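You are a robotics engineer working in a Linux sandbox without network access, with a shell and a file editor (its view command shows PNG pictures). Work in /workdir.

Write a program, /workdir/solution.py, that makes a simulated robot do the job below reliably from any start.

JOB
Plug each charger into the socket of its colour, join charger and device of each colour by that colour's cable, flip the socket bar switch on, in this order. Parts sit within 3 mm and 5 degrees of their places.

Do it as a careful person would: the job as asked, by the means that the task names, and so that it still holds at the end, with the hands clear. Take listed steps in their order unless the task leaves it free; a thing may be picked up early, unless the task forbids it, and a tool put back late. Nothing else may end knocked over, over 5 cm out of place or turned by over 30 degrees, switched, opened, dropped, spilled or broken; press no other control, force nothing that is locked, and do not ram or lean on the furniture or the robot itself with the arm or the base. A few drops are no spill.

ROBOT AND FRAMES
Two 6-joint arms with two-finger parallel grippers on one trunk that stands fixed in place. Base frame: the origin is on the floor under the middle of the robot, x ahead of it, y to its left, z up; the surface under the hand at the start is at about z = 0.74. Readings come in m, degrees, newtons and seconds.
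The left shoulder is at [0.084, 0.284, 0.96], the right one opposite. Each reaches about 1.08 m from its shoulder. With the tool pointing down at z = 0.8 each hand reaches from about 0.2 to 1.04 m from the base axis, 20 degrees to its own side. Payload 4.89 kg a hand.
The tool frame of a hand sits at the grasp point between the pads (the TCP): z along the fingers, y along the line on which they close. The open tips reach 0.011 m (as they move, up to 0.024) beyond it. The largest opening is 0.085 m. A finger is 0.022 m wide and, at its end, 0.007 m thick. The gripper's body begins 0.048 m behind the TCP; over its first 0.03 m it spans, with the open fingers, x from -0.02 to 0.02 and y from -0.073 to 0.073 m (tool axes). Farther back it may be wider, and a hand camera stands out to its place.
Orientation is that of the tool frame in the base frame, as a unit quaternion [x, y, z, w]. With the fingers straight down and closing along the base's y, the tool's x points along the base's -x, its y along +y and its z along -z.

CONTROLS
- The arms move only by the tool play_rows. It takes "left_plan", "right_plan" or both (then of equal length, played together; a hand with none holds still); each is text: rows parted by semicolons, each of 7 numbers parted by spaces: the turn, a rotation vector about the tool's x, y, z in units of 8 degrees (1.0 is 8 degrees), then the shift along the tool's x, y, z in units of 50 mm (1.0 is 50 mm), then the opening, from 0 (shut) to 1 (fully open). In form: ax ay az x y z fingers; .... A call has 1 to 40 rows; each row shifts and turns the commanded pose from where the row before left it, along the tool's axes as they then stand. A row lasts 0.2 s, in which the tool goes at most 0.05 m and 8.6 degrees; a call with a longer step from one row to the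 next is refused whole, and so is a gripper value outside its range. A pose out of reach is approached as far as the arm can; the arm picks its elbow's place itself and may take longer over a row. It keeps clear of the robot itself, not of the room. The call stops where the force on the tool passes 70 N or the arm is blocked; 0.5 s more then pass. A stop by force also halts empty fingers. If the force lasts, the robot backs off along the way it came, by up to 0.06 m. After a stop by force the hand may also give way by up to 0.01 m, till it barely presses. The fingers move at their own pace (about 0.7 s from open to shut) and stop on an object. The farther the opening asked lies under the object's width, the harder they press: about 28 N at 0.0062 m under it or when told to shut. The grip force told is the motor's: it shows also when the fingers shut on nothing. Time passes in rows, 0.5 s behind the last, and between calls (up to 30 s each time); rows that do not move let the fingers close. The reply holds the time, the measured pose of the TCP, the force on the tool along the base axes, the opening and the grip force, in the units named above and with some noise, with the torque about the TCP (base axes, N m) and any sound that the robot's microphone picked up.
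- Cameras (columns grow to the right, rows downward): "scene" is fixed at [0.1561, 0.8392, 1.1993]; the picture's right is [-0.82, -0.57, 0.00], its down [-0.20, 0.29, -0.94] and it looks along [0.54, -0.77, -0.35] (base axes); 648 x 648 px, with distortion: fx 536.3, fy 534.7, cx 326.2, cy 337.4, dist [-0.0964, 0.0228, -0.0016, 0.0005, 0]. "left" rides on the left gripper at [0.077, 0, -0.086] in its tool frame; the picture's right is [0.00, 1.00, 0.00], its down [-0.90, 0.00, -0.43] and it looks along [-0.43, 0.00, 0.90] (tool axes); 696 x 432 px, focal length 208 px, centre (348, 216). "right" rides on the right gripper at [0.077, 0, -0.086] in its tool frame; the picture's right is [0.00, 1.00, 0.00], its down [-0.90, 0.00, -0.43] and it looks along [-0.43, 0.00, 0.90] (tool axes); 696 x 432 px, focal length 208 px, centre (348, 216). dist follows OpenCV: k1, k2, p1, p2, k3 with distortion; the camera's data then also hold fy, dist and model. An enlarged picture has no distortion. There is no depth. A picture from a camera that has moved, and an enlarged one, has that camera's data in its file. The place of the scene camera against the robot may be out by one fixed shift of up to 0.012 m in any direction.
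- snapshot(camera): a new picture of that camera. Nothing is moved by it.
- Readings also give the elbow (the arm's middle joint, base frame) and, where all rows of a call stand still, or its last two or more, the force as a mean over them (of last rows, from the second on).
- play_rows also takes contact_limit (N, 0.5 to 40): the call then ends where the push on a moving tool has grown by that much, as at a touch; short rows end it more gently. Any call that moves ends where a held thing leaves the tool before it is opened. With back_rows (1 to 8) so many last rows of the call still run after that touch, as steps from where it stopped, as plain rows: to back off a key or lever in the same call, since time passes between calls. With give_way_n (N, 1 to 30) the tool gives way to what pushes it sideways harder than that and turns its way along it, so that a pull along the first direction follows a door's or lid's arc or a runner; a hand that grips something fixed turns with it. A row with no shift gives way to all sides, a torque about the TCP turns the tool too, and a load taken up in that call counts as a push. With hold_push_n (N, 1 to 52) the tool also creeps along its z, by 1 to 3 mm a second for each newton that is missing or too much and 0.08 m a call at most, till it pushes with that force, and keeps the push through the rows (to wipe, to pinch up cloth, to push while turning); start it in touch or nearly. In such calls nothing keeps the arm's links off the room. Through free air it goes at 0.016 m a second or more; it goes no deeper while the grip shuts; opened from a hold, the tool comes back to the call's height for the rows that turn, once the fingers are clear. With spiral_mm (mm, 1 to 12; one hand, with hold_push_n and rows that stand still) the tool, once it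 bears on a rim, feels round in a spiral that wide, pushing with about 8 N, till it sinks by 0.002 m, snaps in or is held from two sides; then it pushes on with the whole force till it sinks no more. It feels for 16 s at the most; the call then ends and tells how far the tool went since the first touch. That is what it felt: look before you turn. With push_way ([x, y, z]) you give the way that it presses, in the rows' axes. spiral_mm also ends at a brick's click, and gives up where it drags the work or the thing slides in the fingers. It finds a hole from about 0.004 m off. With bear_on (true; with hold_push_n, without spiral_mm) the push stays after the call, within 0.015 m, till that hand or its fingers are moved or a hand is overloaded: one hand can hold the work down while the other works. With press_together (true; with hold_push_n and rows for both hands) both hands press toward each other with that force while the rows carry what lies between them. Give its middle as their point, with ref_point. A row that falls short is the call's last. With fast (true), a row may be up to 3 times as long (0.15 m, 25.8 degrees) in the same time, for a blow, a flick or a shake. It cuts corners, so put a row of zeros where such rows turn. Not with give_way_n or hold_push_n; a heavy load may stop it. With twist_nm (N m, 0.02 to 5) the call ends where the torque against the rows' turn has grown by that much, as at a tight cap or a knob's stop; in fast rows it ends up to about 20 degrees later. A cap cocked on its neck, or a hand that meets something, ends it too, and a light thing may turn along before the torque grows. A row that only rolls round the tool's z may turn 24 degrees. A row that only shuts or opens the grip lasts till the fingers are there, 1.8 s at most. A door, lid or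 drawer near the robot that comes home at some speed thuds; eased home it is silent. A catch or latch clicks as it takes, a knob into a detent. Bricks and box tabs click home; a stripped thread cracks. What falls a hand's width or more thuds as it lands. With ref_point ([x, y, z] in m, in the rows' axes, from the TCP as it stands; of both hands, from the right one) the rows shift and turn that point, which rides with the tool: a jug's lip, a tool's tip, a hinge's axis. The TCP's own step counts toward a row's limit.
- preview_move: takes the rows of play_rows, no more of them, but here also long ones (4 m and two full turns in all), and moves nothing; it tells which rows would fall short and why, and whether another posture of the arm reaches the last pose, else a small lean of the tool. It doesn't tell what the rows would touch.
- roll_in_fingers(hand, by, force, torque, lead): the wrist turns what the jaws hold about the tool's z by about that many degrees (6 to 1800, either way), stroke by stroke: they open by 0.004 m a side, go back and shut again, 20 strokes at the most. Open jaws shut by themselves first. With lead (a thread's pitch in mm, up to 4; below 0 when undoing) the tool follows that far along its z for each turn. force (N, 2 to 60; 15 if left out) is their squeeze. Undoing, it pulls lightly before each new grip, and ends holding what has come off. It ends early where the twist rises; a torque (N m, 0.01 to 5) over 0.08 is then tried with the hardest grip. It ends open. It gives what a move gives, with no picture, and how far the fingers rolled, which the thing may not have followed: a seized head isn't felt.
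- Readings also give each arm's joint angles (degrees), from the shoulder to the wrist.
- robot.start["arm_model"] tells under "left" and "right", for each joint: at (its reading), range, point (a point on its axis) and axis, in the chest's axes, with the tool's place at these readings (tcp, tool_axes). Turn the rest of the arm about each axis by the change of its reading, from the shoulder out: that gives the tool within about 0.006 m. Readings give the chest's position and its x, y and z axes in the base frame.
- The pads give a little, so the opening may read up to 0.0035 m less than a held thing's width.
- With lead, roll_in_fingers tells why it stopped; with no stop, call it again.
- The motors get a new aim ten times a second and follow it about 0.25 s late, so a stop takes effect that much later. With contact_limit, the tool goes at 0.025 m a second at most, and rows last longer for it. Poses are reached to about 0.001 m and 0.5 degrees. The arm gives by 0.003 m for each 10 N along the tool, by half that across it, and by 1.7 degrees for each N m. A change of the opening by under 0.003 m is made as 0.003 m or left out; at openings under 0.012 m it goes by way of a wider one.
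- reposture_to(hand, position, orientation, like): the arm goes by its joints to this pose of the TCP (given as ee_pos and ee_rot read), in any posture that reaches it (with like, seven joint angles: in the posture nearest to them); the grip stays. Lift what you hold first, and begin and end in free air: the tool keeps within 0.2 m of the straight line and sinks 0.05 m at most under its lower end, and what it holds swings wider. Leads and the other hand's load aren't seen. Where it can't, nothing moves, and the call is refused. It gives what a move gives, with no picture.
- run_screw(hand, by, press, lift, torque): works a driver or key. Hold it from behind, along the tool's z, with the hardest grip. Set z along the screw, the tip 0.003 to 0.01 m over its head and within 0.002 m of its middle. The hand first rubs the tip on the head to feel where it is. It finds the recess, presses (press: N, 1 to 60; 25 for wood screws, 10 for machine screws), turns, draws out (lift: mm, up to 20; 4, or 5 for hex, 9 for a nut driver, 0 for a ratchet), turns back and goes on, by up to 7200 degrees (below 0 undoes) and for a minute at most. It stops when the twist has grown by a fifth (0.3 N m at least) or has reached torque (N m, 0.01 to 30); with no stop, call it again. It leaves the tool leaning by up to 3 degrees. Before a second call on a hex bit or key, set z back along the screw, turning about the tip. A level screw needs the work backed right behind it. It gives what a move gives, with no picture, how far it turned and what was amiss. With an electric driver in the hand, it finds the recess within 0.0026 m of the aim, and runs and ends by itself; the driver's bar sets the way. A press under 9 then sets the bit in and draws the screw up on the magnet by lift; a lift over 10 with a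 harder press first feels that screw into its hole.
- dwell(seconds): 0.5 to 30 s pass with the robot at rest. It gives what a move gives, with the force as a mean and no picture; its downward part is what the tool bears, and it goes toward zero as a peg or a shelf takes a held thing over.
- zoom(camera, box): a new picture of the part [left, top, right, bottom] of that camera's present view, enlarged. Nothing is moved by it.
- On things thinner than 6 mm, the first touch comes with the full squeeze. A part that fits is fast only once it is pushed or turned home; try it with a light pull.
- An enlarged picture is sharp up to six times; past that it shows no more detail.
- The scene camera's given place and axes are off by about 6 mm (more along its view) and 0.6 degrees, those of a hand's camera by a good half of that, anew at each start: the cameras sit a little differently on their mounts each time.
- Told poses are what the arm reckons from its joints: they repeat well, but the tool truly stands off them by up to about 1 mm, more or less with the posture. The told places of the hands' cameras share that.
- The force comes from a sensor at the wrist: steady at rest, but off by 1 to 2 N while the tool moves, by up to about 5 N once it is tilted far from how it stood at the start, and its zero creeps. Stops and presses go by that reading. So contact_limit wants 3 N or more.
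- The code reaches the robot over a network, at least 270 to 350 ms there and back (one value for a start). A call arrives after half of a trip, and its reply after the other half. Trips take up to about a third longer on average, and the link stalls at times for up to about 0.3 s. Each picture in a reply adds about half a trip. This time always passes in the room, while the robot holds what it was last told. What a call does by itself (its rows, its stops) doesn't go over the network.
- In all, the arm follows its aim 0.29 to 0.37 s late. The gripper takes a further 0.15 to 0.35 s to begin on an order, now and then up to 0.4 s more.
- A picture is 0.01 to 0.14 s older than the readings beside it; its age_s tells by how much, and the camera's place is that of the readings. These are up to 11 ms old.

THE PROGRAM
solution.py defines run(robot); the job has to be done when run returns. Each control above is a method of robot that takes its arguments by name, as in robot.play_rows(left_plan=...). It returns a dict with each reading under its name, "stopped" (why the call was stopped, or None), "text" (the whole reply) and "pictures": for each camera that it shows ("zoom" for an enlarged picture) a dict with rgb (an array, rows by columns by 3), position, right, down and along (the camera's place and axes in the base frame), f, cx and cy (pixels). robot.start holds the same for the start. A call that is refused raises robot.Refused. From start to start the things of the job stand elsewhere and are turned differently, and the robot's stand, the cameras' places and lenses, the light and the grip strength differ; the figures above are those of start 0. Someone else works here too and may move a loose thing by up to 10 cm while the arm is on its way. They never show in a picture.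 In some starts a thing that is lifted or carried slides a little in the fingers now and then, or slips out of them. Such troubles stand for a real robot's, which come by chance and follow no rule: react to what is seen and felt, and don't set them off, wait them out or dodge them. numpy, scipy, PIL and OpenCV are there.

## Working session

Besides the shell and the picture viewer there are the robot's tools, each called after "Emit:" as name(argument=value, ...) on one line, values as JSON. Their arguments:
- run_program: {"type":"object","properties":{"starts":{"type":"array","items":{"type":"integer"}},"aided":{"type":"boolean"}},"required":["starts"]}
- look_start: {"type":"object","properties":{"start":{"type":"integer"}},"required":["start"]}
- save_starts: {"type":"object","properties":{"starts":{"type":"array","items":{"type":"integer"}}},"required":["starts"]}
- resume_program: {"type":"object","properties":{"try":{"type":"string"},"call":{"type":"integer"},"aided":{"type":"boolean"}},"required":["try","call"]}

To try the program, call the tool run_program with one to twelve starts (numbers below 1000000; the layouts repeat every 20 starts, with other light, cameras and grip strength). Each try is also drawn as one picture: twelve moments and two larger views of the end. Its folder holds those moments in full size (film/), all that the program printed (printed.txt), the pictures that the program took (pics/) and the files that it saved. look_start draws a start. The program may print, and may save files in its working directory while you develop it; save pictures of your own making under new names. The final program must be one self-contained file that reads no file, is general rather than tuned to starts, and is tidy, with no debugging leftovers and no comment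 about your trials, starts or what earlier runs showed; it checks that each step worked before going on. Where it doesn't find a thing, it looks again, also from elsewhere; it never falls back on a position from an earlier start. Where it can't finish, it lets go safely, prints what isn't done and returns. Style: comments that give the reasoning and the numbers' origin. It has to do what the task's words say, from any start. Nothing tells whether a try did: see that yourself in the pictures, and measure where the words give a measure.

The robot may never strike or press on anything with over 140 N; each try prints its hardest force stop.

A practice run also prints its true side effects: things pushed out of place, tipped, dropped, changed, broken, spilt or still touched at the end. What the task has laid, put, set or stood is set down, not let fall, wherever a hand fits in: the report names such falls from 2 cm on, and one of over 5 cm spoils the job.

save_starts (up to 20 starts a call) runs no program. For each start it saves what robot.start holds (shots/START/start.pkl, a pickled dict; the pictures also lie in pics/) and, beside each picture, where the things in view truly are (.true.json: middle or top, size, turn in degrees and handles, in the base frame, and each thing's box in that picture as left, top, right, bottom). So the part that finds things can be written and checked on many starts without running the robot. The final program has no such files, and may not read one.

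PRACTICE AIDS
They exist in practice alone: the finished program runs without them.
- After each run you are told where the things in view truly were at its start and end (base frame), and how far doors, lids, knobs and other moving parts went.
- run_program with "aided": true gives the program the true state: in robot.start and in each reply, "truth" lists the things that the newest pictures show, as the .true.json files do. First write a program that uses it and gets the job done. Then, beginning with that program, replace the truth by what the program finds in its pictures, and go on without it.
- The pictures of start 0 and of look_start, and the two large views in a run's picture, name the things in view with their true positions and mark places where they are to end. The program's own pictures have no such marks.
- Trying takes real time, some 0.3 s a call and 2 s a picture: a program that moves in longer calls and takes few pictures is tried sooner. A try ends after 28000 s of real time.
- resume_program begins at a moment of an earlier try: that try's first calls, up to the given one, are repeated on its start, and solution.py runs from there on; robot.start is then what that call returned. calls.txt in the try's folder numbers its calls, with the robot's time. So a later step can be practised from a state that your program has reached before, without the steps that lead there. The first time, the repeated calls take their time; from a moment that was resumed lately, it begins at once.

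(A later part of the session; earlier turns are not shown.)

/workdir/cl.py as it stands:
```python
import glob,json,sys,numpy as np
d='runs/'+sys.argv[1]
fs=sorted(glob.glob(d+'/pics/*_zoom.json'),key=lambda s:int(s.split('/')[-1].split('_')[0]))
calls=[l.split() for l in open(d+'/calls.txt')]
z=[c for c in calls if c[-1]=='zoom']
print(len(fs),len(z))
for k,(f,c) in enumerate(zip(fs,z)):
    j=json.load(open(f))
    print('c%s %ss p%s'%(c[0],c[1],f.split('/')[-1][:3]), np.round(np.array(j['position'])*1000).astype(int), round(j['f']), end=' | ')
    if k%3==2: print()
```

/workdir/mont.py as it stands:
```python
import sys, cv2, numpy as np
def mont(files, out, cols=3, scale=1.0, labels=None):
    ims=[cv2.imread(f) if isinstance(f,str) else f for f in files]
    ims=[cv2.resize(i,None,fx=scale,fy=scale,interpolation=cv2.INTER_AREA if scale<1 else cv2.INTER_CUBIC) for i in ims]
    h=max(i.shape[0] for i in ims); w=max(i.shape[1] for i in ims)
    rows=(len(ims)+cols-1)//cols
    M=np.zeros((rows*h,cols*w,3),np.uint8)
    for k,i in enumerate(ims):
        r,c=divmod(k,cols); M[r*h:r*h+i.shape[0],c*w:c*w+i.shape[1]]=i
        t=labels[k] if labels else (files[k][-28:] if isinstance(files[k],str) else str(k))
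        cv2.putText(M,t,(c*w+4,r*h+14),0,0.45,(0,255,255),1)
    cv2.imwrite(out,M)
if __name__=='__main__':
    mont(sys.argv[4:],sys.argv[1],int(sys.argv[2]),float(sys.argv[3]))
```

Emit:
run_program(starts=[4400,4402,4406,4408,4414,4415,4417,4418,4419,4403,4411,4407])

```text
start 4400: the program ran to its end; ended at 886 s after 414 calls; force stops 0; side effects: none; picture: runs/041_start4400/film.png
truly, at the start (base frame, m): red charger middle [0.675, 0.34, 0.775], turned 170.0 degrees; green charger middle [0.661, 0.261, 0.775], turned 170.0 degrees; yellow charger middle [0.582, 0.357, 0.775], turned 170.0 degrees; purple charger middle [0.567, 0.279, 0.775], turned 170.0 degrees; red cable middle [0.634, -0.02, 0.746]; red wide plug middle [0.614, 0.144, 0.748], turned 91.0 degrees; red small plug middle [0.654, 0.143, 0.748], turned 88.0 degrees; green cable middle [0.55, -0.02, 0.746]; green wide plug middle [0.53, 0.144, 0.748], turned 91.0 degrees; green small plug middle [0.57, 0.143, 0.748], turned 87.0 degrees; yellow cable middle [0.634, -0.39, 0.746]; yellow wide plug middle [0.614, -0.226, 0.748], turned 91.0 degrees; yellow small plug middle [0.654, -0.227, 0.748], turned 89.0 degrees; purple cable middle [0.55, -0.39, 0.746]; purple wide plug middle [0.53, -0.226, 0.748], turned 91.0 degrees; purple small plug middle [0.57, -0.227, 0.748], turned 89.0 degrees
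truly, at the end (base frame, m): red charger middle [0.795, 0.412, 0.781], turned -2.0 degrees; green charger middle [0.795, 0.26, 0.781], turned -17.0 degrees; yellow charger middle [0.795, 0.184, 0.782], turned -83.0 degrees; purple charger middle [0.795, 0.336, 0.782], turned -82.0 degrees; red cable middle [0.591, 0.254, 0.763]; red wide plug middle [0.748, 0.412, 0.779], turned -6.0 degrees; red small plug middle [0.691, 0.058, 0.775], turned 32.0 degrees; green cable middle [0.601, 0.084, 0.762]; green wide plug middle [0.748, 0.26, 0.78], turned -39.0 degrees; green small plug middle [0.691, -0.131, 0.775], turned 55.0 degrees; yellow cable middle [0.602, -0.04, 0.768]; yellow wide plug middle [0.748, 0.184, 0.782], turned 78.0 degrees; yellow small plug middle [0.69, -0.225, 0.782], turned 6.0 degrees; purple cable middle [0.587, 0.144, 0.764]; purple wide plug middle [0.748, 0.336, 0.782], turned 64.0 degrees; purple small plug middle [0.691, -0.037, 0.785], turned 25.0 degrees

start 4402: the program ran to its end; ended at 1017 s after 459 calls; force stops 0; side effects: none; picture: runs/041_start4402/film.png
truly, at the start (base frame, m): red charger middle [0.752, 0.306, 0.775], turned -179.0 degrees; green charger middle [0.754, 0.226, 0.775], turned -179.0 degrees; yellow charger middle [0.657, 0.303, 0.775], turned -179.0 degrees; purple charger middle [0.659, 0.223, 0.775], turned -179.0 degrees; red cable middle [0.684, -0.07, 0.746]; red wide plug middle [0.664, 0.094, 0.748], turned 91.0 degrees; red small plug middle [0.704, 0.093, 0.748], turned 88.0 degrees; green cable middle [0.6, -0.07, 0.746]; green wide plug middle [0.58, 0.094, 0.748], turned 91.0 degrees; green small plug middle [0.62, 0.093, 0.748], turned 87.0 degrees; yellow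 cable middle [0.684, -0.44, 0.746]; yellow wide plug middle [0.664, -0.276, 0.748], turned 91.0 degrees; yellow small plug middle [0.704, -0.277, 0.748], turned 89.0 degrees; purple cable middle [0.6, -0.44, 0.746]; purple wide plug middle [0.58, -0.276, 0.748], turned 91.0 degrees; purple small plug middle [0.62, -0.277, 0.748], turned 89.0 degrees
truly, at the end (base frame, m): red charger middle [0.845, 0.362, 0.781], turned 11.0 degrees; green charger middle [0.845, 0.21, 0.782], turned 54.0 degrees; yellow charger middle [0.844, 0.134, 0.781], turned -21.0 degrees; purple charger middle [0.845, 0.286, 0.782], turned -69.0 degrees; red cable middle [0.642, 0.202, 0.763]; red wide plug middle [0.798, 0.362, 0.78], turned 6.0 degrees; red small plug middle [0.746, 0.007, 0.775], turned 26.0 degrees; green cable middle [0.655, 0.036, 0.762]; green wide plug middle [0.798, 0.21, 0.781], turned -22.0 degrees; green small plug middle [0.747, -0.182, 0.775], turned 16.0 degrees; yellow cable middle [0.652, -0.083, 0.764]; yellow wide plug middle [0.798, 0.135, 0.78], turned -46.0 degrees; yellow small plug middle [0.746, -0.276, 0.782], turned 51.0 degrees; purple cable middle [0.64, 0.092, 0.764]; purple wide plug middle [0.798, 0.286, 0.781], turned -67.0 degrees; purple small plug middle [0.748, -0.088, 0.785], turned 9.0 degrees
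A go at the green charger failed: the green charger does not sit in the fingers as it should.

start 4406: the program ran to its end; ended at 821 s after 391 calls; force stops 0; side effects: none; picture: runs/041_start4406/film.png
truly, at the start (base frame, m): red charger middle [0.671, 0.353, 0.775], turned 180.0 degrees; green charger middle [0.671, 0.273, 0.775], turned 180.0 degrees; yellow charger middle [0.576, 0.354, 0.775], turned 180.0 degrees; purple charger middle [0.576, 0.274, 0.775], turned 180.0 degrees; red cable middle [0.634, -0.02, 0.746]; red wide plug middle [0.614, 0.144, 0.748], turned 91.0 degrees; red small plug middle [0.654, 0.143, 0.748], turned 88.0 degrees; green cable middle [0.55, -0.02, 0.746]; green wide plug middle [0.53, 0.144, 0.748], turned 91.0 degrees; green small plug middle [0.57, 0.143, 0.748], turned 87.0 degrees; yellow cable middle [0.634, -0.39, 0.746]; yellow wide plug middle [0.614, -0.226, 0.748], turned 91.0 degrees; yellow small plug middle [0.654, -0.227, 0.748], turned 89.0 degrees; purple cable middle [0.55, -0.39, 0.746]; purple wide plug middle [0.53, -0.226, 0.748], turned 91.0 degrees; purple small plug middle [0.57, -0.227, 0.748], turned 89.0 degrees
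truly, at the end (base frame, m): red charger middle [0.795, 0.412, 0.782], turned 52.0 degrees; green charger middle [0.795, 0.26, 0.781], turned -12.0 degrees; yellow charger middle [0.795, 0.184, 0.781], turned -16.0 degrees; purple charger middle [0.795, 0.336, 0.781], turned 8.0 degrees; red cable middle [0.587, 0.252, 0.764]; red wide plug middle [0.748, 0.412, 0.781], turned -6.0 degrees; red small plug middle [0.69, 0.058, 0.775], turned 3.0 degrees; green cable middle [0.601, 0.076, 0.761]; green wide plug middle [0.748, 0.26, 0.781], turned -42.0 degrees; green small plug middle [0.69, -0.132, 0.775], turned 53.0 degrees; yellow cable middle [0.594, -0.019, 0.761]; yellow wide plug middle [0.748, 0.184, 0.781], turned -21.0 degrees; yellow small plug middle [0.687, -0.226, 0.782], turned 0.0 degrees; purple cable middle [0.588, 0.146, 0.763]; purple wide plug middle [0.748, 0.336, 0.781], turned -7.0 degrees; purple small plug middle [0.689, -0.038, 0.785], turned 1.0 degrees

start 4408: the program ran to its end; ended at 877 s after 402 calls; force stops 0; side effects: none; picture: runs/041_start4408/film.png
truly, at the start (base frame, m): red charger middle [0.748, 0.347, 0.775], turned 177.0 degrees; green charger middle [0.743, 0.267, 0.775], turned 177.0 degrees; yellow charger middle [0.653, 0.353, 0.775], turned 177.0 degrees; purple charger middle [0.648, 0.273, 0.775], turned 177.0 degrees; red cable middle [0.684, -0.02, 0.746]; red wide plug middle [0.664, 0.144, 0.748], turned 91.0 degrees; red small plug middle [0.704, 0.143, 0.748], turned 88.0 degrees; green cable middle [0.6, -0.02, 0.746]; green wide plug middle [0.58, 0.144, 0.748], turned 91.0 degrees; green small plug middle [0.62, 0.143, 0.748], turned 87.0 degrees; yellow cable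 middle [0.684, -0.39, 0.746]; yellow wide plug middle [0.664, -0.226, 0.748], turned 91.0 degrees; yellow small plug middle [0.704, -0.227, 0.748], turned 89.0 degrees; purple cable middle [0.6, -0.39, 0.746]; purple wide plug middle [0.58, -0.226, 0.748], turned 91.0 degrees; purple small plug middle [0.62, -0.227, 0.748], turned 89.0 degrees
truly, at the end (base frame, m): red charger middle [0.845, 0.412, 0.781], turned -31.0 degrees; green charger middle [0.845, 0.26, 0.781], turned 50.0 degrees; yellow charger middle [0.845, 0.184, 0.782], turned 89.0 degrees; purple charger middle [0.845, 0.336, 0.781], turned 42.0 degrees; red cable middle [0.642, 0.251, 0.763]; red wide plug middle [0.798, 0.412, 0.781], turned -48.0 degrees; red small plug middle [0.741, 0.055, 0.775], turned 21.0 degrees; green cable middle [0.654, 0.084, 0.762]; green wide plug middle [0.798, 0.26, 0.781], turned 54.0 degrees; green small plug middle [0.745, -0.133, 0.775], turned 71.0 degrees; yellow cable middle [0.653, -0.039, 0.767]; yellow wide plug middle [0.798, 0.184, 0.782], turned 111.0 degrees; yellow small plug middle [0.746, -0.227, 0.782], turned 7.0 degrees; purple cable middle [0.639, 0.141, 0.764]; purple wide plug middle [0.798, 0.336, 0.781], turned 10.0 degrees; purple small plug middle [0.744, -0.04, 0.785], turned 16.0 degrees

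start 4414: the program ran to its end; ended at 870 s after 419 calls; force stops 0; side effects: none; picture: runs/041_start4414/film.png
truly, at the start (base frame, m): red charger middle [0.776, 0.351, 0.775], turned 171.0 degrees; green charger middle [0.764, 0.272, 0.775], turned 171.0 degrees; yellow charger middle [0.682, 0.366, 0.775], turned 171.0 degrees; purple charger middle [0.67, 0.286, 0.775], turned 171.0 degrees; red cable middle [0.734, -0.02, 0.746]; red wide plug middle [0.714, 0.144, 0.748], turned 91.0 degrees; red small plug middle [0.754, 0.143, 0.748], turned 88.0 degrees; green cable middle [0.65, -0.02, 0.746]; green wide plug middle [0.63, 0.144, 0.748], turned 91.0 degrees; green small plug middle [0.67, 0.143, 0.748], turned 87.0 degrees; yellow cable middle [0.734, -0.39, 0.746]; yellow wide plug middle [0.714, -0.226, 0.748], turned 91.0 degrees; yellow small plug middle [0.754, -0.227, 0.748], turned 89.0 degrees; purple cable middle [0.65, -0.39, 0.746]; purple wide plug middle [0.63, -0.226, 0.748], turned 91.0 degrees; purple small plug middle [0.67, -0.227, 0.748], turned 89.0 degrees
truly, at the end (base frame, m): red charger middle [0.895, 0.412, 0.781], turned 38.0 degrees; green charger middle [0.895, 0.26, 0.781], turned 33.0 degrees; yellow charger middle [0.895, 0.184, 0.782], turned -90.0 degrees; purple charger middle [0.895, 0.336, 0.781], turned 0.0 degrees; red cable middle [0.692, 0.253, 0.764]; red wide plug middle [0.848, 0.412, 0.781], turned 54.0 degrees; red small plug middle [0.792, 0.057, 0.775], turned -1.0 degrees; green cable middle [0.704, 0.088, 0.762]; green wide plug middle [0.848, 0.26, 0.781], turned 38.0 degrees; green small plug middle [0.793, -0.132, 0.775], turned 69.0 degrees; yellow cable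 middle [0.7, -0.035, 0.767]; yellow wide plug middle [0.848, 0.184, 0.782], turned -83.0 degrees; yellow small plug middle [0.792, -0.226, 0.782], turned 8.0 degrees; purple cable middle [0.688, 0.143, 0.764]; purple wide plug middle [0.848, 0.336, 0.781], turned 15.0 degrees; purple small plug middle [0.793, -0.037, 0.785], turned 21.0 degrees

start 4415: the program ran to its end; ended at 753 s after 389 calls; force stops 0; side effects: none; picture: runs/041_start4415/film.png
truly, at the start (base frame, m): red charger middle [0.662, 0.325, 0.775], turned 180.0 degrees; green charger middle [0.662, 0.245, 0.775], turned 180.0 degrees; yellow charger middle [0.567, 0.326, 0.775], turned 180.0 degrees; purple charger middle [0.567, 0.246, 0.775], turned 180.0 degrees; red cable middle [0.584, -0.02, 0.746]; red wide plug middle [0.564, 0.144, 0.748], turned 91.0 degrees; red small plug middle [0.604, 0.143, 0.748], turned 88.0 degrees; green cable middle [0.5, -0.02, 0.746]; green wide plug middle [0.48, 0.144, 0.748], turned 91.0 degrees; green small plug middle [0.52, 0.143, 0.748], turned 87.0 degrees; yellow cable middle [0.584, -0.39, 0.746]; yellow wide plug middle [0.564, -0.226, 0.748], turned 91.0 degrees; yellow small plug middle [0.604, -0.227, 0.748], turned 89.0 degrees; purple cable middle [0.5, -0.39, 0.746]; purple wide plug middle [0.48, -0.226, 0.748], turned 91.0 degrees; purple small plug middle [0.52, -0.227, 0.748], turned 89.0 degrees
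truly, at the end (base frame, m): red charger middle [0.745, 0.412, 0.782], turned -6.0 degrees; green charger middle [0.745, 0.26, 0.781], turned 7.0 degrees; yellow charger middle [0.745, 0.184, 0.781], turned 0.0 degrees; purple charger middle [0.745, 0.336, 0.781], turned -1.0 degrees; red cable middle [0.558, 0.232, 0.764]; red wide plug middle [0.698, 0.412, 0.781], turned -52.0 degrees; red small plug middle [0.654, 0.057, 0.775], turned -12.0 degrees; green cable middle [0.568, 0.105, 0.765]; green wide plug middle [0.698, 0.26, 0.78], turned 3.0 degrees; green small plug middle [0.651, -0.131, 0.775], turned 75.0 degrees; yellow cable middle [0.557, -0.043, 0.767]; yellow wide plug middle [0.698, 0.184, 0.781], turned 0.0 degrees; yellow small plug middle [0.648, -0.226, 0.782], turned 39.0 degrees; purple cable middle [0.541, 0.15, 0.765]; purple wide plug middle [0.698, 0.336, 0.781], turned -12.0 degrees; purple small plug middle [0.653, -0.037, 0.785], turned 10.0 degrees

start 4417: the program ran to its end; ended at 812 s after 397 calls; force stops 0; side effects: none; picture: runs/041_start4417/film.png
truly, at the start (base frame, m): red charger middle [0.718, 0.359, 0.775], turned 170.0 degrees; green charger middle [0.705, 0.28, 0.775], turned 170.0 degrees; yellow charger middle [0.624, 0.375, 0.775], turned 170.0 degrees; purple charger middle [0.611, 0.296, 0.775], turned 170.0 degrees; red cable middle [0.634, -0.02, 0.746]; red wide plug middle [0.614, 0.144, 0.748], turned 91.0 degrees; red small plug middle [0.654, 0.143, 0.748], turned 88.0 degrees; green cable middle [0.55, -0.02, 0.746]; green wide plug middle [0.53, 0.144, 0.748], turned 91.0 degrees; green small plug middle [0.57, 0.143, 0.748], turned 87.0 degrees; yellow cable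 middle [0.634, -0.39, 0.746]; yellow wide plug middle [0.614, -0.226, 0.748], turned 91.0 degrees; yellow small plug middle [0.654, -0.227, 0.748], turned 89.0 degrees; purple cable middle [0.55, -0.39, 0.746]; purple wide plug middle [0.53, -0.226, 0.748], turned 91.0 degrees; purple small plug middle [0.57, -0.227, 0.748], turned 89.0 degrees
truly, at the end (base frame, m): red charger middle [0.795, 0.412, 0.781], turned 0.0 degrees; green charger middle [0.795, 0.26, 0.781], turned -12.0 degrees; yellow charger middle [0.795, 0.184, 0.782], turned 5.0 degrees; purple charger middle [0.795, 0.336, 0.781], turned -36.0 degrees; red cable middle [0.593, 0.252, 0.762]; red wide plug middle [0.748, 0.412, 0.781], turned 56.0 degrees; red small plug middle [0.695, 0.055, 0.775], turned -1.0 degrees; green cable middle [0.606, 0.085, 0.761]; green wide plug middle [0.748, 0.26, 0.781], turned -34.0 degrees; green small plug middle [0.698, -0.134, 0.775], turned 44.0 degrees; yellow cable middle [0.602, -0.035, 0.766]; yellow wide plug middle [0.748, 0.183, 0.781], turned -77.0 degrees; yellow small plug middle [0.698, -0.228, 0.782], turned -9.0 degrees; purple cable middle [0.59, 0.14, 0.763]; purple wide plug middle [0.748, 0.336, 0.78], turned -34.0 degrees; purple small plug middle [0.697, -0.04, 0.785], turned 59.0 degrees

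start 4418: the program ran to its end; ended at 888 s after 424 calls; force stops 0; side effects: none; picture: runs/041_start4418/film.png
truly, at the start (base frame, m): red charger middle [0.829, 0.291, 0.775], turned 171.0 degrees; green charger middle [0.817, 0.212, 0.775], turned 171.0 degrees; yellow charger middle [0.735, 0.306, 0.775], turned 171.0 degrees; purple charger middle [0.723, 0.227, 0.775], turned 171.0 degrees; red cable middle [0.734, -0.07, 0.746]; red wide plug middle [0.714, 0.094, 0.748], turned 91.0 degrees; red small plug middle [0.754, 0.093, 0.748], turned 88.0 degrees; green cable middle [0.65, -0.07, 0.746]; green wide plug middle [0.63, 0.094, 0.748], turned 91.0 degrees; green small plug middle [0.67, 0.093, 0.748], turned 87.0 degrees; yellow cable middle [0.734, -0.44, 0.746]; yellow wide plug middle [0.714, -0.276, 0.748], turned 91.0 degrees; yellow small plug middle [0.754, -0.277, 0.748], turned 89.0 degrees; purple cable middle [0.65, -0.44, 0.746]; purple wide plug middle [0.63, -0.276, 0.748], turned 91.0 degrees; purple small plug middle [0.67, -0.277, 0.748], turned 89.0 degrees
truly, at the end (base frame, m): red charger middle [0.895, 0.362, 0.781], turned -1.0 degrees; green charger middle [0.895, 0.21, 0.781], turned 0.0 degrees; yellow charger middle [0.895, 0.134, 0.781], turned 18.0 degrees; purple charger middle [0.895, 0.286, 0.781], turned -2.0 degrees; red cable middle [0.689, 0.201, 0.761]; red wide plug middle [0.848, 0.362, 0.781], turned 54.0 degrees; red small plug middle [0.792, 0.007, 0.775], turned 13.0 degrees; green cable middle [0.702, 0.029, 0.761]; green wide plug middle [0.848, 0.21, 0.781], turned 43.0 degrees; green small plug middle [0.793, -0.182, 0.775], turned 4.0 degrees; yellow cable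 middle [0.696, -0.07, 0.762]; yellow wide plug middle [0.848, 0.134, 0.781], turned -11.0 degrees; yellow small plug middle [0.792, -0.277, 0.782], turned 18.0 degrees; purple cable middle [0.69, 0.098, 0.763]; purple wide plug middle [0.848, 0.286, 0.781], turned -20.0 degrees; purple small plug middle [0.793, -0.088, 0.785], turned -10.0 degrees

start 4419: the program ran to its end; ended at 821 s after 399 calls; force stops 0; side effects: none; picture: runs/041_start4419/film.png
truly, at the start (base frame, m): red charger middle [0.698, 0.342, 0.775], turned -178.0 degrees; green charger middle [0.7, 0.262, 0.775], turned -178.0 degrees; yellow charger middle [0.603, 0.339, 0.775], turned -178.0 degrees; purple charger middle [0.605, 0.259, 0.775], turned -178.0 degrees; red cable middle [0.634, -0.02, 0.746]; red wide plug middle [0.614, 0.144, 0.748], turned 91.0 degrees; red small plug middle [0.654, 0.143, 0.748], turned 88.0 degrees; green cable middle [0.55, -0.02, 0.746]; green wide plug middle [0.53, 0.144, 0.748], turned 91.0 degrees; green small plug middle [0.57, 0.143, 0.748], turned 87.0 degrees; yellow cable middle [0.634, -0.39, 0.746]; yellow wide plug middle [0.614, -0.226, 0.748], turned 91.0 degrees; yellow small plug middle [0.654, -0.227, 0.748], turned 89.0 degrees; purple cable middle [0.55, -0.39, 0.746]; purple wide plug middle [0.53, -0.226, 0.748], turned 91.0 degrees; purple small plug middle [0.57, -0.227, 0.748], turned 89.0 degrees
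truly, at the end (base frame, m): red charger middle [0.795, 0.412, 0.781], turned -1.0 degrees; green charger middle [0.795, 0.26, 0.782], turned -84.0 degrees; yellow charger middle [0.795, 0.184, 0.781], turned 0.0 degrees; purple charger middle [0.795, 0.336, 0.781], turned -2.0 degrees; red cable middle [0.591, 0.258, 0.763]; red wide plug middle [0.748, 0.412, 0.781], turned 15.0 degrees; red small plug middle [0.689, 0.058, 0.775], turned 0.0 degrees; green cable middle [0.601, 0.087, 0.763]; green wide plug middle [0.748, 0.26, 0.782], turned -74.0 degrees; green small plug middle [0.69, -0.132, 0.775], turned 65.0 degrees; yellow cable middle [0.598, -0.034, 0.765]; yellow wide plug middle [0.748, 0.184, 0.78], turned -13.0 degrees; yellow small plug middle [0.688, -0.226, 0.782], turned 6.0 degrees; purple cable middle [0.586, 0.142, 0.764]; purple wide plug middle [0.748, 0.336, 0.781], turned 4.0 degrees; socket bar switch middle [0.839, 0.298, 0.821], turned to 6.0 degrees (shut -6.0, open 6.0)
truly, parts that move: socket bar switch turns from -6 (shut) to 6 (open) degrees: 6 at the start, 6 to 6 on the way, 6 at the end

start 4403: the program ran to its end; ended at 913 s after 425 calls; force stops 0; side effects: none; picture: runs/041_start4403/film.png
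truly, at the start (base frame, m): red charger middle [0.664, 0.311, 0.775], turned -179.0 degrees; green charger middle [0.666, 0.231, 0.775], turned -179.0 degrees; yellow charger middle [0.569, 0.31, 0.775], turned -179.0 degrees; purple charger middle [0.571, 0.23, 0.775], turned -179.0 degrees; red cable middle [0.634, -0.07, 0.746]; red wide plug middle [0.614, 0.094, 0.748], turned 91.0 degrees; red small plug middle [0.654, 0.093, 0.748], turned 88.0 degrees; green cable middle [0.55, -0.07, 0.746]; green wide plug middle [0.53, 0.094, 0.748], turned 91.0 degrees; green small plug middle [0.57, 0.093, 0.748], turned 87.0 degrees; yellow cable middle [0.634, -0.44, 0.746]; yellow wide plug middle [0.614, -0.276, 0.748], turned 91.0 degrees; yellow small plug middle [0.654, -0.277, 0.748], turned 89.0 degrees; purple cable middle [0.55, -0.44, 0.746]; purple wide plug middle [0.53, -0.276, 0.748], turned 91.0 degrees; purple small plug middle [0.57, -0.277, 0.748], turned 89.0 degrees
truly, at the end (base frame, m): red charger middle [0.795, 0.362, 0.781], turned -31.0 degrees; green charger middle [0.795, 0.21, 0.781], turned 26.0 degrees; yellow charger middle [0.794, 0.134, 0.781], turned -19.0 degrees; purple charger middle [0.795, 0.286, 0.782], turned -7.0 degrees; red cable middle [0.59, 0.203, 0.763]; red wide plug middle [0.748, 0.362, 0.779], turned -21.0 degrees; red small plug middle [0.691, 0.007, 0.775], turned -1.0 degrees; green cable middle [0.604, 0.036, 0.761]; green wide plug middle [0.748, 0.21, 0.781], turned 12.0 degrees; green small plug middle [0.694, -0.183, 0.775], turned 50.0 degrees; yellow cable middle [0.599, -0.082, 0.763]; yellow wide plug middle [0.748, 0.134, 0.779], turned -29.0 degrees; yellow small plug middle [0.693, -0.277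, 0.782], turned 12.0 degrees; purple cable middle [0.588, 0.093, 0.764]; purple wide plug middle [0.748, 0.286, 0.781], turned 29.0 degrees; purple small plug middle [0.693, -0.089, 0.785], turned 10.0 degrees

start 4411: the program ran to its end; ended at 815 s after 396 calls; force stops 0; side effects: none; picture: runs/041_start4411/film.png
truly, at the start (base frame, m): red charger middle [0.729, 0.357, 0.775], turned 175.0 degrees; green charger middle [0.721, 0.277, 0.775], turned 175.0 degrees; yellow charger middle [0.634, 0.365, 0.775], turned 175.0 degrees; purple charger middle [0.627, 0.286, 0.775], turned 175.0 degrees; red cable middle [0.684, -0.02, 0.746]; red wide plug middle [0.664, 0.144, 0.748], turned 91.0 degrees; red small plug middle [0.704, 0.143, 0.748], turned 88.0 degrees; green cable middle [0.6, -0.02, 0.746]; green wide plug middle [0.58, 0.144, 0.748], turned 91.0 degrees; green small plug middle [0.62, 0.143, 0.748], turned 87.0 degrees; yellow cable middle [0.684, -0.39, 0.746]; yellow wide plug middle [0.664, -0.226, 0.748], turned 91.0 degrees; yellow small plug middle [0.704, -0.227, 0.748], turned 89.0 degrees; purple cable middle [0.6, -0.39, 0.746]; purple wide plug middle [0.58, -0.226, 0.748], turned 91.0 degrees; purple small plug middle [0.62, -0.227, 0.748], turned 89.0 degrees
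truly, at the end (base frame, m): red charger middle [0.845, 0.412, 0.782], turned -70.0 degrees; green charger middle [0.845, 0.26, 0.781], turned 43.0 degrees; yellow charger middle [0.845, 0.184, 0.782], turned -54.0 degrees; purple charger middle [0.845, 0.336, 0.782], turned 53.0 degrees; red cable middle [0.642, 0.256, 0.763]; red wide plug middle [0.798, 0.412, 0.781], turned -55.0 degrees; red small plug middle [0.743, 0.059, 0.775], turned -1.0 degrees; green cable middle [0.654, 0.09, 0.762]; green wide plug middle [0.798, 0.26, 0.781], turned 31.0 degrees; green small plug middle [0.744, -0.131, 0.775], turned 82.0 degrees; yellow cable middle [0.649, -0.033, 0.765]; yellow wide plug middle [0.798, 0.184, 0.781], turned 11.0 degrees; yellow small plug middle [0.743, -0.225, 0.782], turned 17.0 degrees; purple cable middle [0.638, 0.143, 0.763]; purple wide plug middle [0.798, 0.336, 0.781], turned 76.0 degrees; purple small plug middle [0.743, -0.037, 0.784], turned 0.0 degrees

start 4407: the program ran to its end; ended at 846 s after 391 calls; force stops 0; side effects: none; picture: runs/041_start4407/film.png
truly, at the start (base frame, m): red charger middle [0.708, 0.341, 0.775], turned 167.0 degrees; green charger middle [0.69, 0.263, 0.775], turned 167.0 degrees; yellow charger middle [0.615, 0.362, 0.775], turned 167.0 degrees; purple charger middle [0.597, 0.284, 0.775], turned 167.0 degrees; red cable middle [0.634, -0.02, 0.746]; red wide plug middle [0.614, 0.144, 0.748], turned 91.0 degrees; red small plug middle [0.654, 0.143, 0.748], turned 88.0 degrees; green cable middle [0.55, -0.02, 0.746]; green wide plug middle [0.53, 0.144, 0.748], turned 91.0 degrees; green small plug middle [0.57, 0.143, 0.748], turned 87.0 degrees; yellow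 cable middle [0.634, -0.39, 0.746]; yellow wide plug middle [0.614, -0.226, 0.748], turned 91.0 degrees; yellow small plug middle [0.654, -0.227, 0.748], turned 89.0 degrees; purple cable middle [0.55, -0.39, 0.746]; purple wide plug middle [0.53, -0.226, 0.748], turned 91.0 degrees; purple small plug middle [0.57, -0.227, 0.748], turned 89.0 degrees
truly, at the end (base frame, m): red charger middle [0.795, 0.412, 0.782], turned 77.0 degrees; green charger middle [0.795, 0.26, 0.781], turned -8.0 degrees; yellow charger middle [0.795, 0.184, 0.781], turned -30.0 degrees; purple charger middle [0.795, 0.336, 0.781], turned -20.0 degrees; red cable middle [0.591, 0.252, 0.762]; red wide plug middle [0.748, 0.412, 0.781], turned 36.0 degrees; red small plug middle [0.688, 0.055, 0.775], turned 39.0 degrees; green cable middle [0.602, 0.078, 0.761]; green wide plug middle [0.748, 0.26, 0.781], turned -12.0 degrees; green small plug middle [0.692, -0.133, 0.775], turned 60.0 degrees; yellow cable middle [0.595, -0.023, 0.762]; yellow wide plug middle [0.748, 0.184, 0.78], turned -39.0 degrees; yellow small plug middle [0.691, -0.227, 0.782], turned -24.0 degrees; purple cable middle [0.589, 0.145, 0.764]; purple wide plug middle [0.748, 0.336, 0.781], turned -44.0 degrees; purple small plug middle [0.691, -0.039, 0.785], turned 2.0 degrees
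```

```bash
cd /workdir; python3 - <<'E'
import glob,cv2
from mont import mont
fs=[];lb=[]
for d in sorted(glob.glob('runs/041_start*')):
    z=sorted(glob.glob(d+'/pics/*_zoom.png'),key=lambda s:int(s.split('/')[-1].split('_')[0]))
    fs+= [z[-3],z[-1]]; lb+=[d[-4:]+' before',d[-4:]+' after']
    if d.endswith('4419'): mont(z[-6:],'tmp/re.png',3,0.9)
mont(fs,'tmp/sw_a.png',6,0.42,lb)
E
python3 cl.py 041_start4402 | sed -n 10,22p; tail -22 runs/041_start4419/calls.txt | tr '\n' ';'; grep -l "switch" shots/*/pics/*.true.json shots/*/*.true.json 2>/dev/null | head
```

```text
c52 81.8s p065 [733 331 925] 1248 | c54 83.8s p067 [734 391 925] 1248 | c56 87.7s p070 [ 595  170 1142] 358 | 
c58 93.3s p073 [669 192 960] 588 | c60 95.7s p075 [669 253 956] 832 | c65 105.2s p082 [678 208 897] 601 | 
c69 111.4s p087 [738 208 881] 599 | c76 141.3s p096 [738 208 881] 598 | c83 172.4s p105 [711 208 867] 661 | 
c89 188.9s p113 [ 596  170 1142] 358 | c91 193.4s p115 [667 272 962] 589 | c93 195.9s p117 [666 332 961] 840 | 
c98 204.6s p123 [679 360 897] 599 | c102 210.7s p128 [735 360 879] 599 | c112 238.1s p139 [ 593  170 1140] 358 | 
c114 242.4s p142 [668 192 961] 572 | c116 244.8s p144 [666 252 958] 825 | c121 253.8s p149 [679 209 897] 601 | 
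c125 259.8s p154 [737 209 881] 598 | c135 282.1s p165 [ 594  170 1141] 358 | c137 286.7s p168 [573 191 962] 591 | 
c139 289.1s p170 [572 250 960] 832 | c144 299.4s p175 [679 283 896] 598 | c148 305.4s p180 [734 285 878] 601 | 
c158 328.2s p191 [ 592  169 1140] 358 | c160 333.1s p193 [572 270 964] 589 | c162 335.6s p195 [570 330 963] 840 | 
c167 345.7s p201 [678 133 897] 603 | c171 351.6s p205 [736 132 880] 599 | c181 376.5s p216 [625 -18 907] 1248 | 
c183 378.7s p219 [627  43 908] 1248 | c185 383.4s p221 [734  13 925] 1033 | c187 385.9s p223 [672  19 917] 1248 | 
c193 398.6s p230 [622  10 896] 1248 | c199 414.2s p236 [648  10 883] 1167 | c211 446.3s p250 [ 625 -112  908] 1248 | 
c213 448.4s p252 [626 -52 908] 1248 | c215 453.6s p254 [ 649 -355  925] 956 | c217 456.1s p256 [ 590 -356  924] 1248 | 
378 779.9 s play_rows;379 781.7 s play_rows;380 784.4 s play_rows;381 786.0 s play_rows;382 789.8 s play_rows;383 793.0 s play_rows;384 793.3 s zoom;385 796.7 s play_rows;386 799.5 s play_rows;387 799.9 s zoom;388 802.3 s play_rows;389 802.7 s zoom;390 804.5 s play_rows;391 804.8 s zoom;392 807.4 s play_rows;393 811.5 s play_rows;394 812.9 s play_rows;395 814.5 s play_rows;396 814.8 s zoom;397 816.8 s play_rows;398 817.1 s zoom;399 821.1 s play_rows;
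```

View /workdir/tmp/re.png

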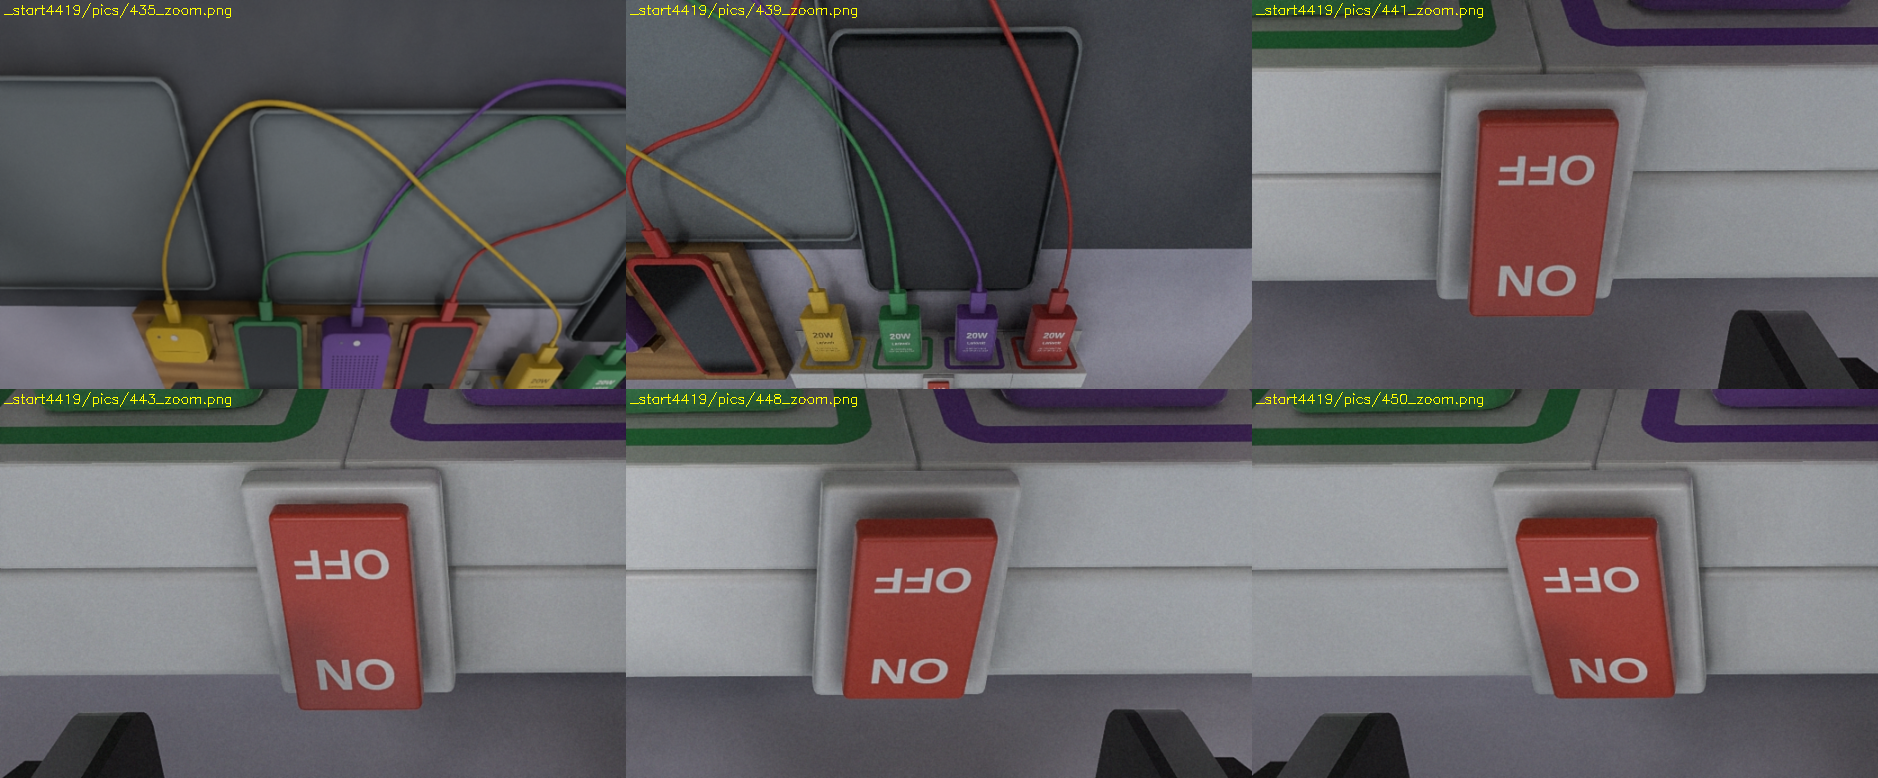

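View /workdir/tmp/sw_a.png

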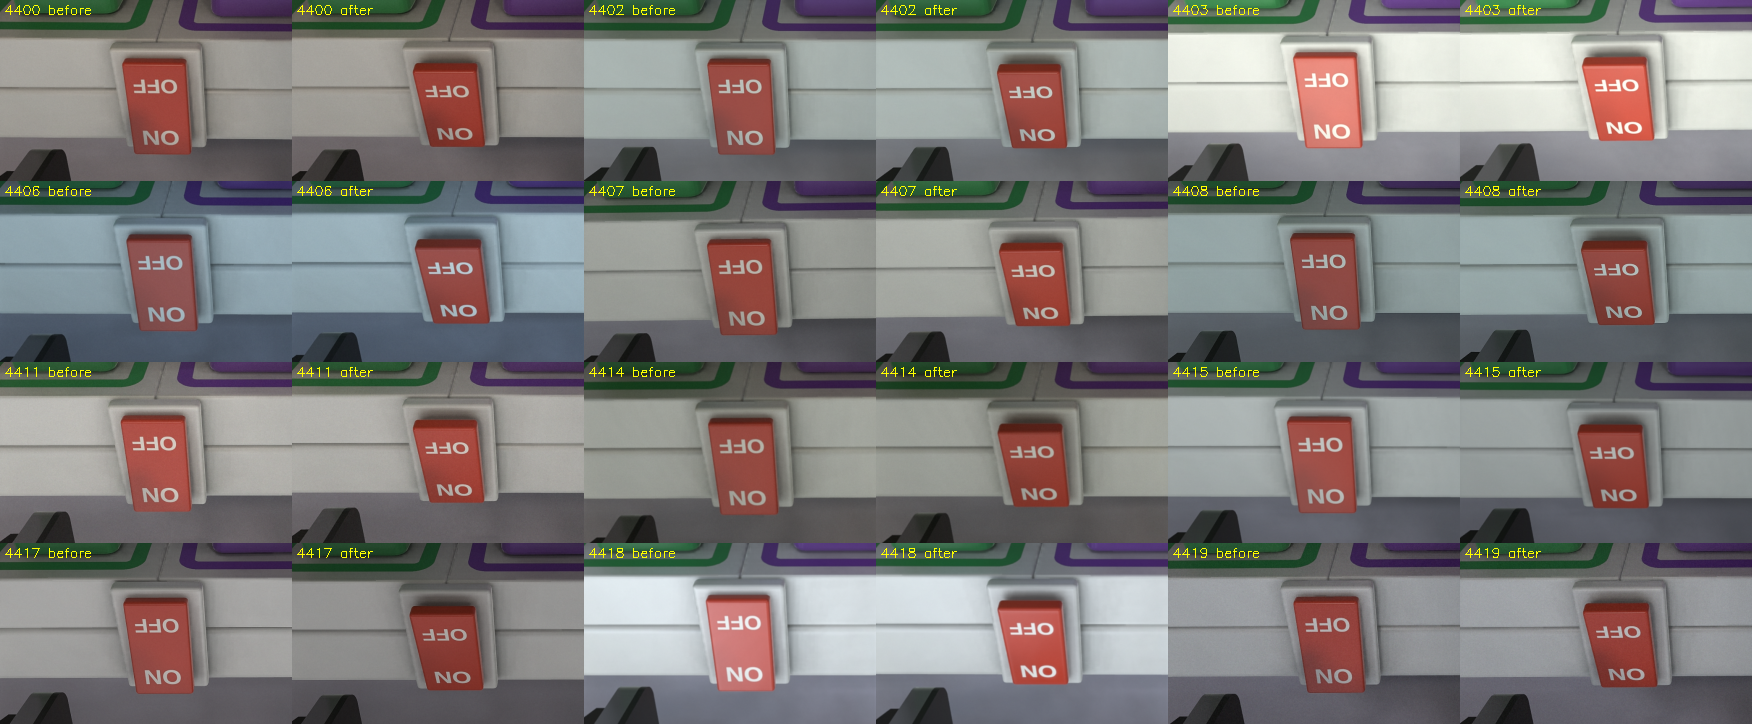

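View /workdir/runs/041_start4419/film.png

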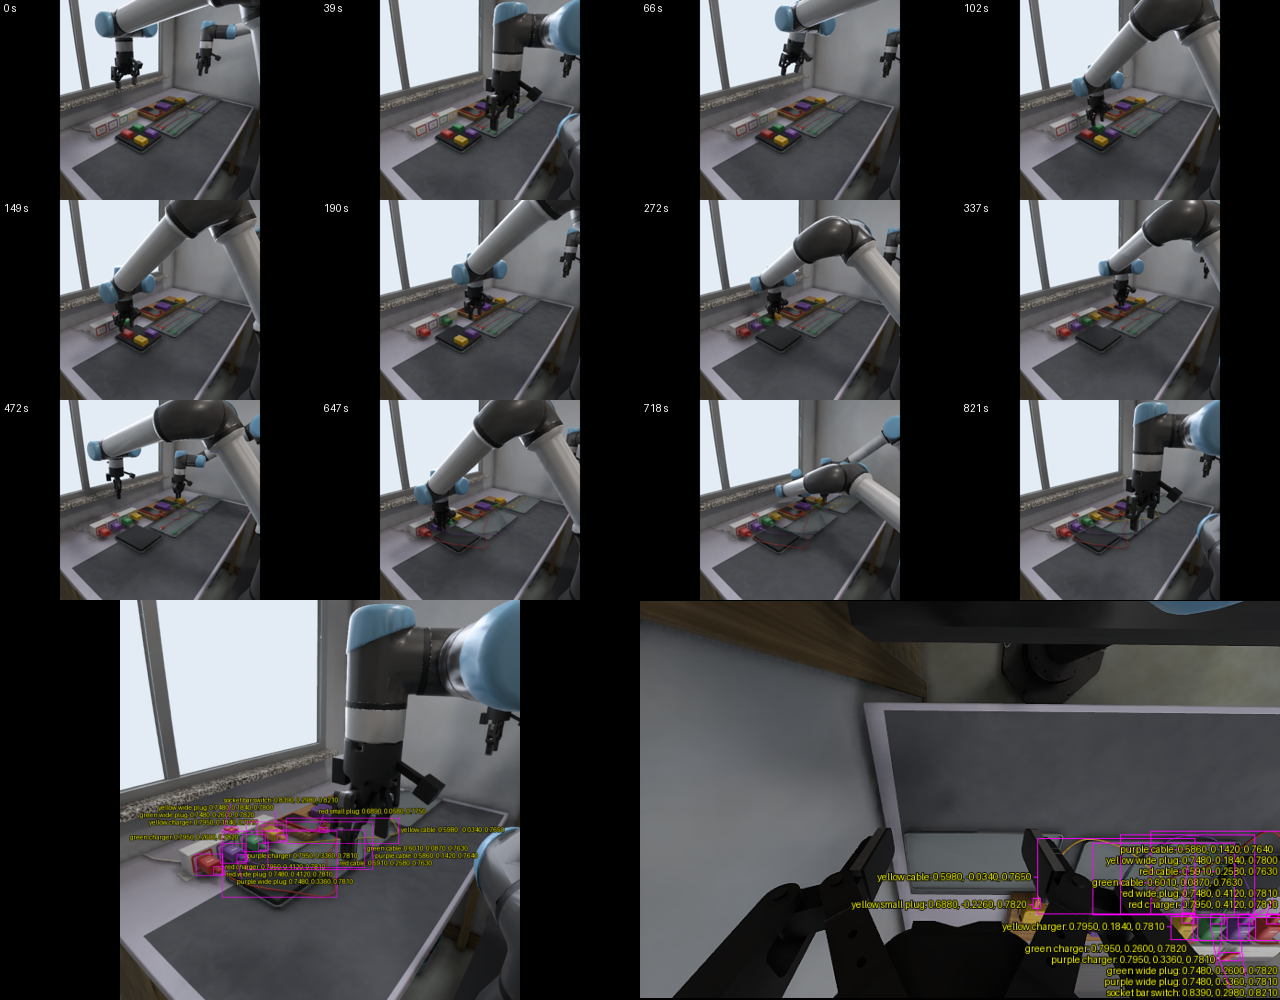

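```bash
cd /workdir && R=runs/041_start4402/pics; python3 mont.py tmp/re.png 3 0.9 $R/075_zoom.png $R/082_zoom.png $R/087_zoom.png $R/096_zoom.png $R/105_zoom.png $R/113_zoom.png; sed -n 60,90p runs/041_start4402/calls.txt | tr '\n' ';'; cat > solution.py <<'E'
def run(robot):
    for cam in "left", "scene":
        r = robot.snapshot(camera=cam)
        for t in r.get("truth", []):
            if "switch" in t["name"] or "purple small" in t["name"]: print(cam, t)
E
```

```text
60 95.7 s zoom;61 98.3 s play_rows;62 100.9 s play_rows;63 103.2 s play_rows;64 104.9 s play_rows;65 105.2 s zoom;66 107.5 s play_rows;67 109.4 s play_rows;68 111.0 s play_rows;69 111.4 s zoom;70 113.2 s play_rows;71 115.5 s play_rows;72 117.5 s play_rows;73 134.6 s play_rows;74 137.7 s play_rows;75 141.0 s play_rows;76 141.3 s zoom;77 144.0 s play_rows;78 146.9 s play_rows;79 148.8 s play_rows;80 166.0 s play_rows;81 169.2 s play_rows;82 171.9 s play_rows;83 172.4 s zoom;84 176.0 s play_rows;85 182.1 s play_rows;86 183.7 s play_rows;87 186.2 s play_rows;88 188.5 s play_rows;89 188.9 s zoom;90 193.0 s play_rows;
```

View /workdir/tmp/re.png

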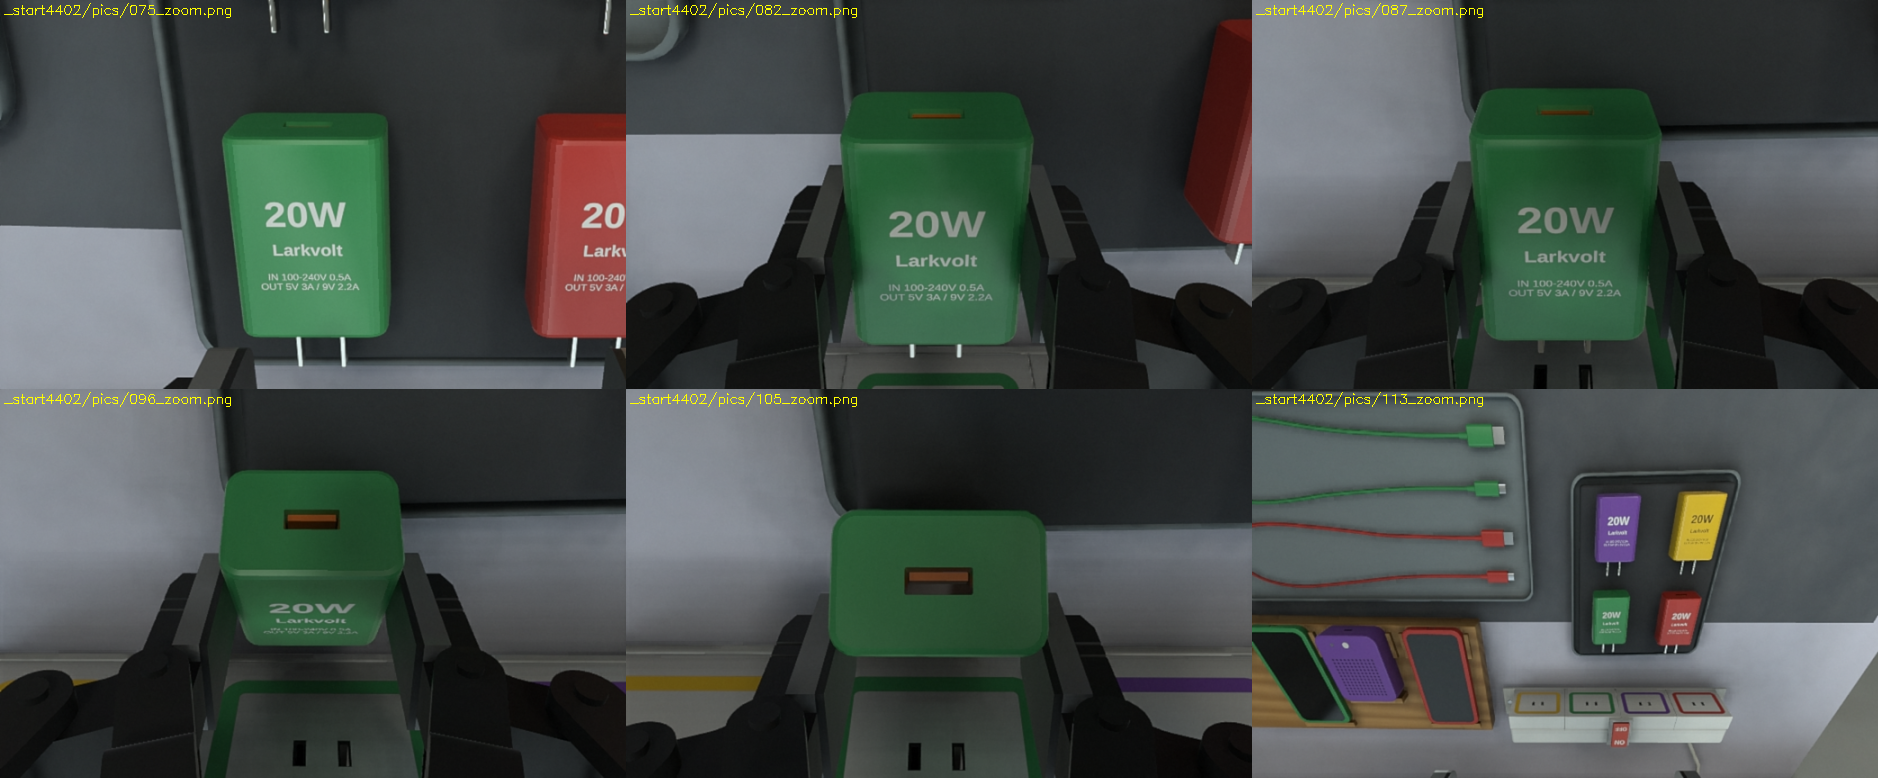

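Emit:
resume_program(try="041_start4419", call=391, aided=true)

```text
start 4419: the program ran to its end; ended at 806 s after 2 calls; force stops 0; side effects: none; picture: runs/042_start4419/film.png
truly, at the start (base frame, m): red charger middle [0.698, 0.342, 0.775], turned -178.0 degrees; green charger middle [0.7, 0.262, 0.775], turned -178.0 degrees; yellow charger middle [0.603, 0.339, 0.775], turned -178.0 degrees; purple charger middle [0.605, 0.259, 0.775], turned -178.0 degrees; red cable middle [0.634, -0.02, 0.746]; red wide plug middle [0.614, 0.144, 0.748], turned 91.0 degrees; red small plug middle [0.654, 0.143, 0.748], turned 88.0 degrees; green cable middle [0.55, -0.02, 0.746]; green wide plug middle [0.53, 0.144, 0.748], turned 91.0 degrees; green small plug middle [0.57, 0.143, 0.748], turned 87.0 degrees; yellow cable middle [0.634, -0.39, 0.746]; yellow wide plug middle [0.614, -0.226, 0.748], turned 91.0 degrees; yellow small plug middle [0.654, -0.227, 0.748], turned 89.0 degrees; purple cable middle [0.55, -0.39, 0.746]; purple wide plug middle [0.53, -0.226, 0.748], turned 91.0 degrees; purple small plug middle [0.57, -0.227, 0.748], turned 89.0 degrees
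truly, at the end (base frame, m): red charger middle [0.795, 0.412, 0.781], turned -1.0 degrees; green charger middle [0.795, 0.26, 0.782], turned -84.0 degrees; yellow charger middle [0.795, 0.184, 0.781], turned 0.0 degrees; purple charger middle [0.795, 0.336, 0.781], turned -2.0 degrees; red cable middle [0.591, 0.258, 0.763]; red wide plug middle [0.748, 0.412, 0.781], turned 15.0 degrees; red small plug middle [0.689, 0.058, 0.775], turned 0.0 degrees; green cable middle [0.601, 0.087, 0.763]; green wide plug middle [0.748, 0.26, 0.782], turned -74.0 degrees; green small plug middle [0.69, -0.132, 0.775], turned 65.0 degrees; yellow cable middle [0.598, -0.034, 0.765]; yellow wide plug middle [0.748, 0.184, 0.78], turned -13.0 degrees; yellow small plug middle [0.688, -0.226, 0.782], turned 6.0 degrees; purple cable middle [0.586, 0.142, 0.764]; purple wide plug middle [0.748, 0.336, 0.781], turned 4.0 degrees; purple small plug middle [0.69, -0.038, 0.785], turned 3.0 degrees
left {'name': 'purple small plug', 'centre': [0.69, -0.038, 0.785], 'size': [0.008, 0.013, 0.038], 'yaw': 3.0, 'tilt': 91, 'foot_top_z': [0.781, 0.789]}
scene {'name': 'purple small plug', 'centre': [0.69, -0.038, 0.785], 'size': [0.008, 0.013, 0.038], 'yaw': 3.0, 'tilt': 91, 'foot_top_z': [0.781, 0.789]}
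```

```bash
cd /workdir && cp src/final_041.py solution.py && md5sum solution.py
```

```text
c89e1927d951f083ab54deba2de8ac3a  solution.py
```

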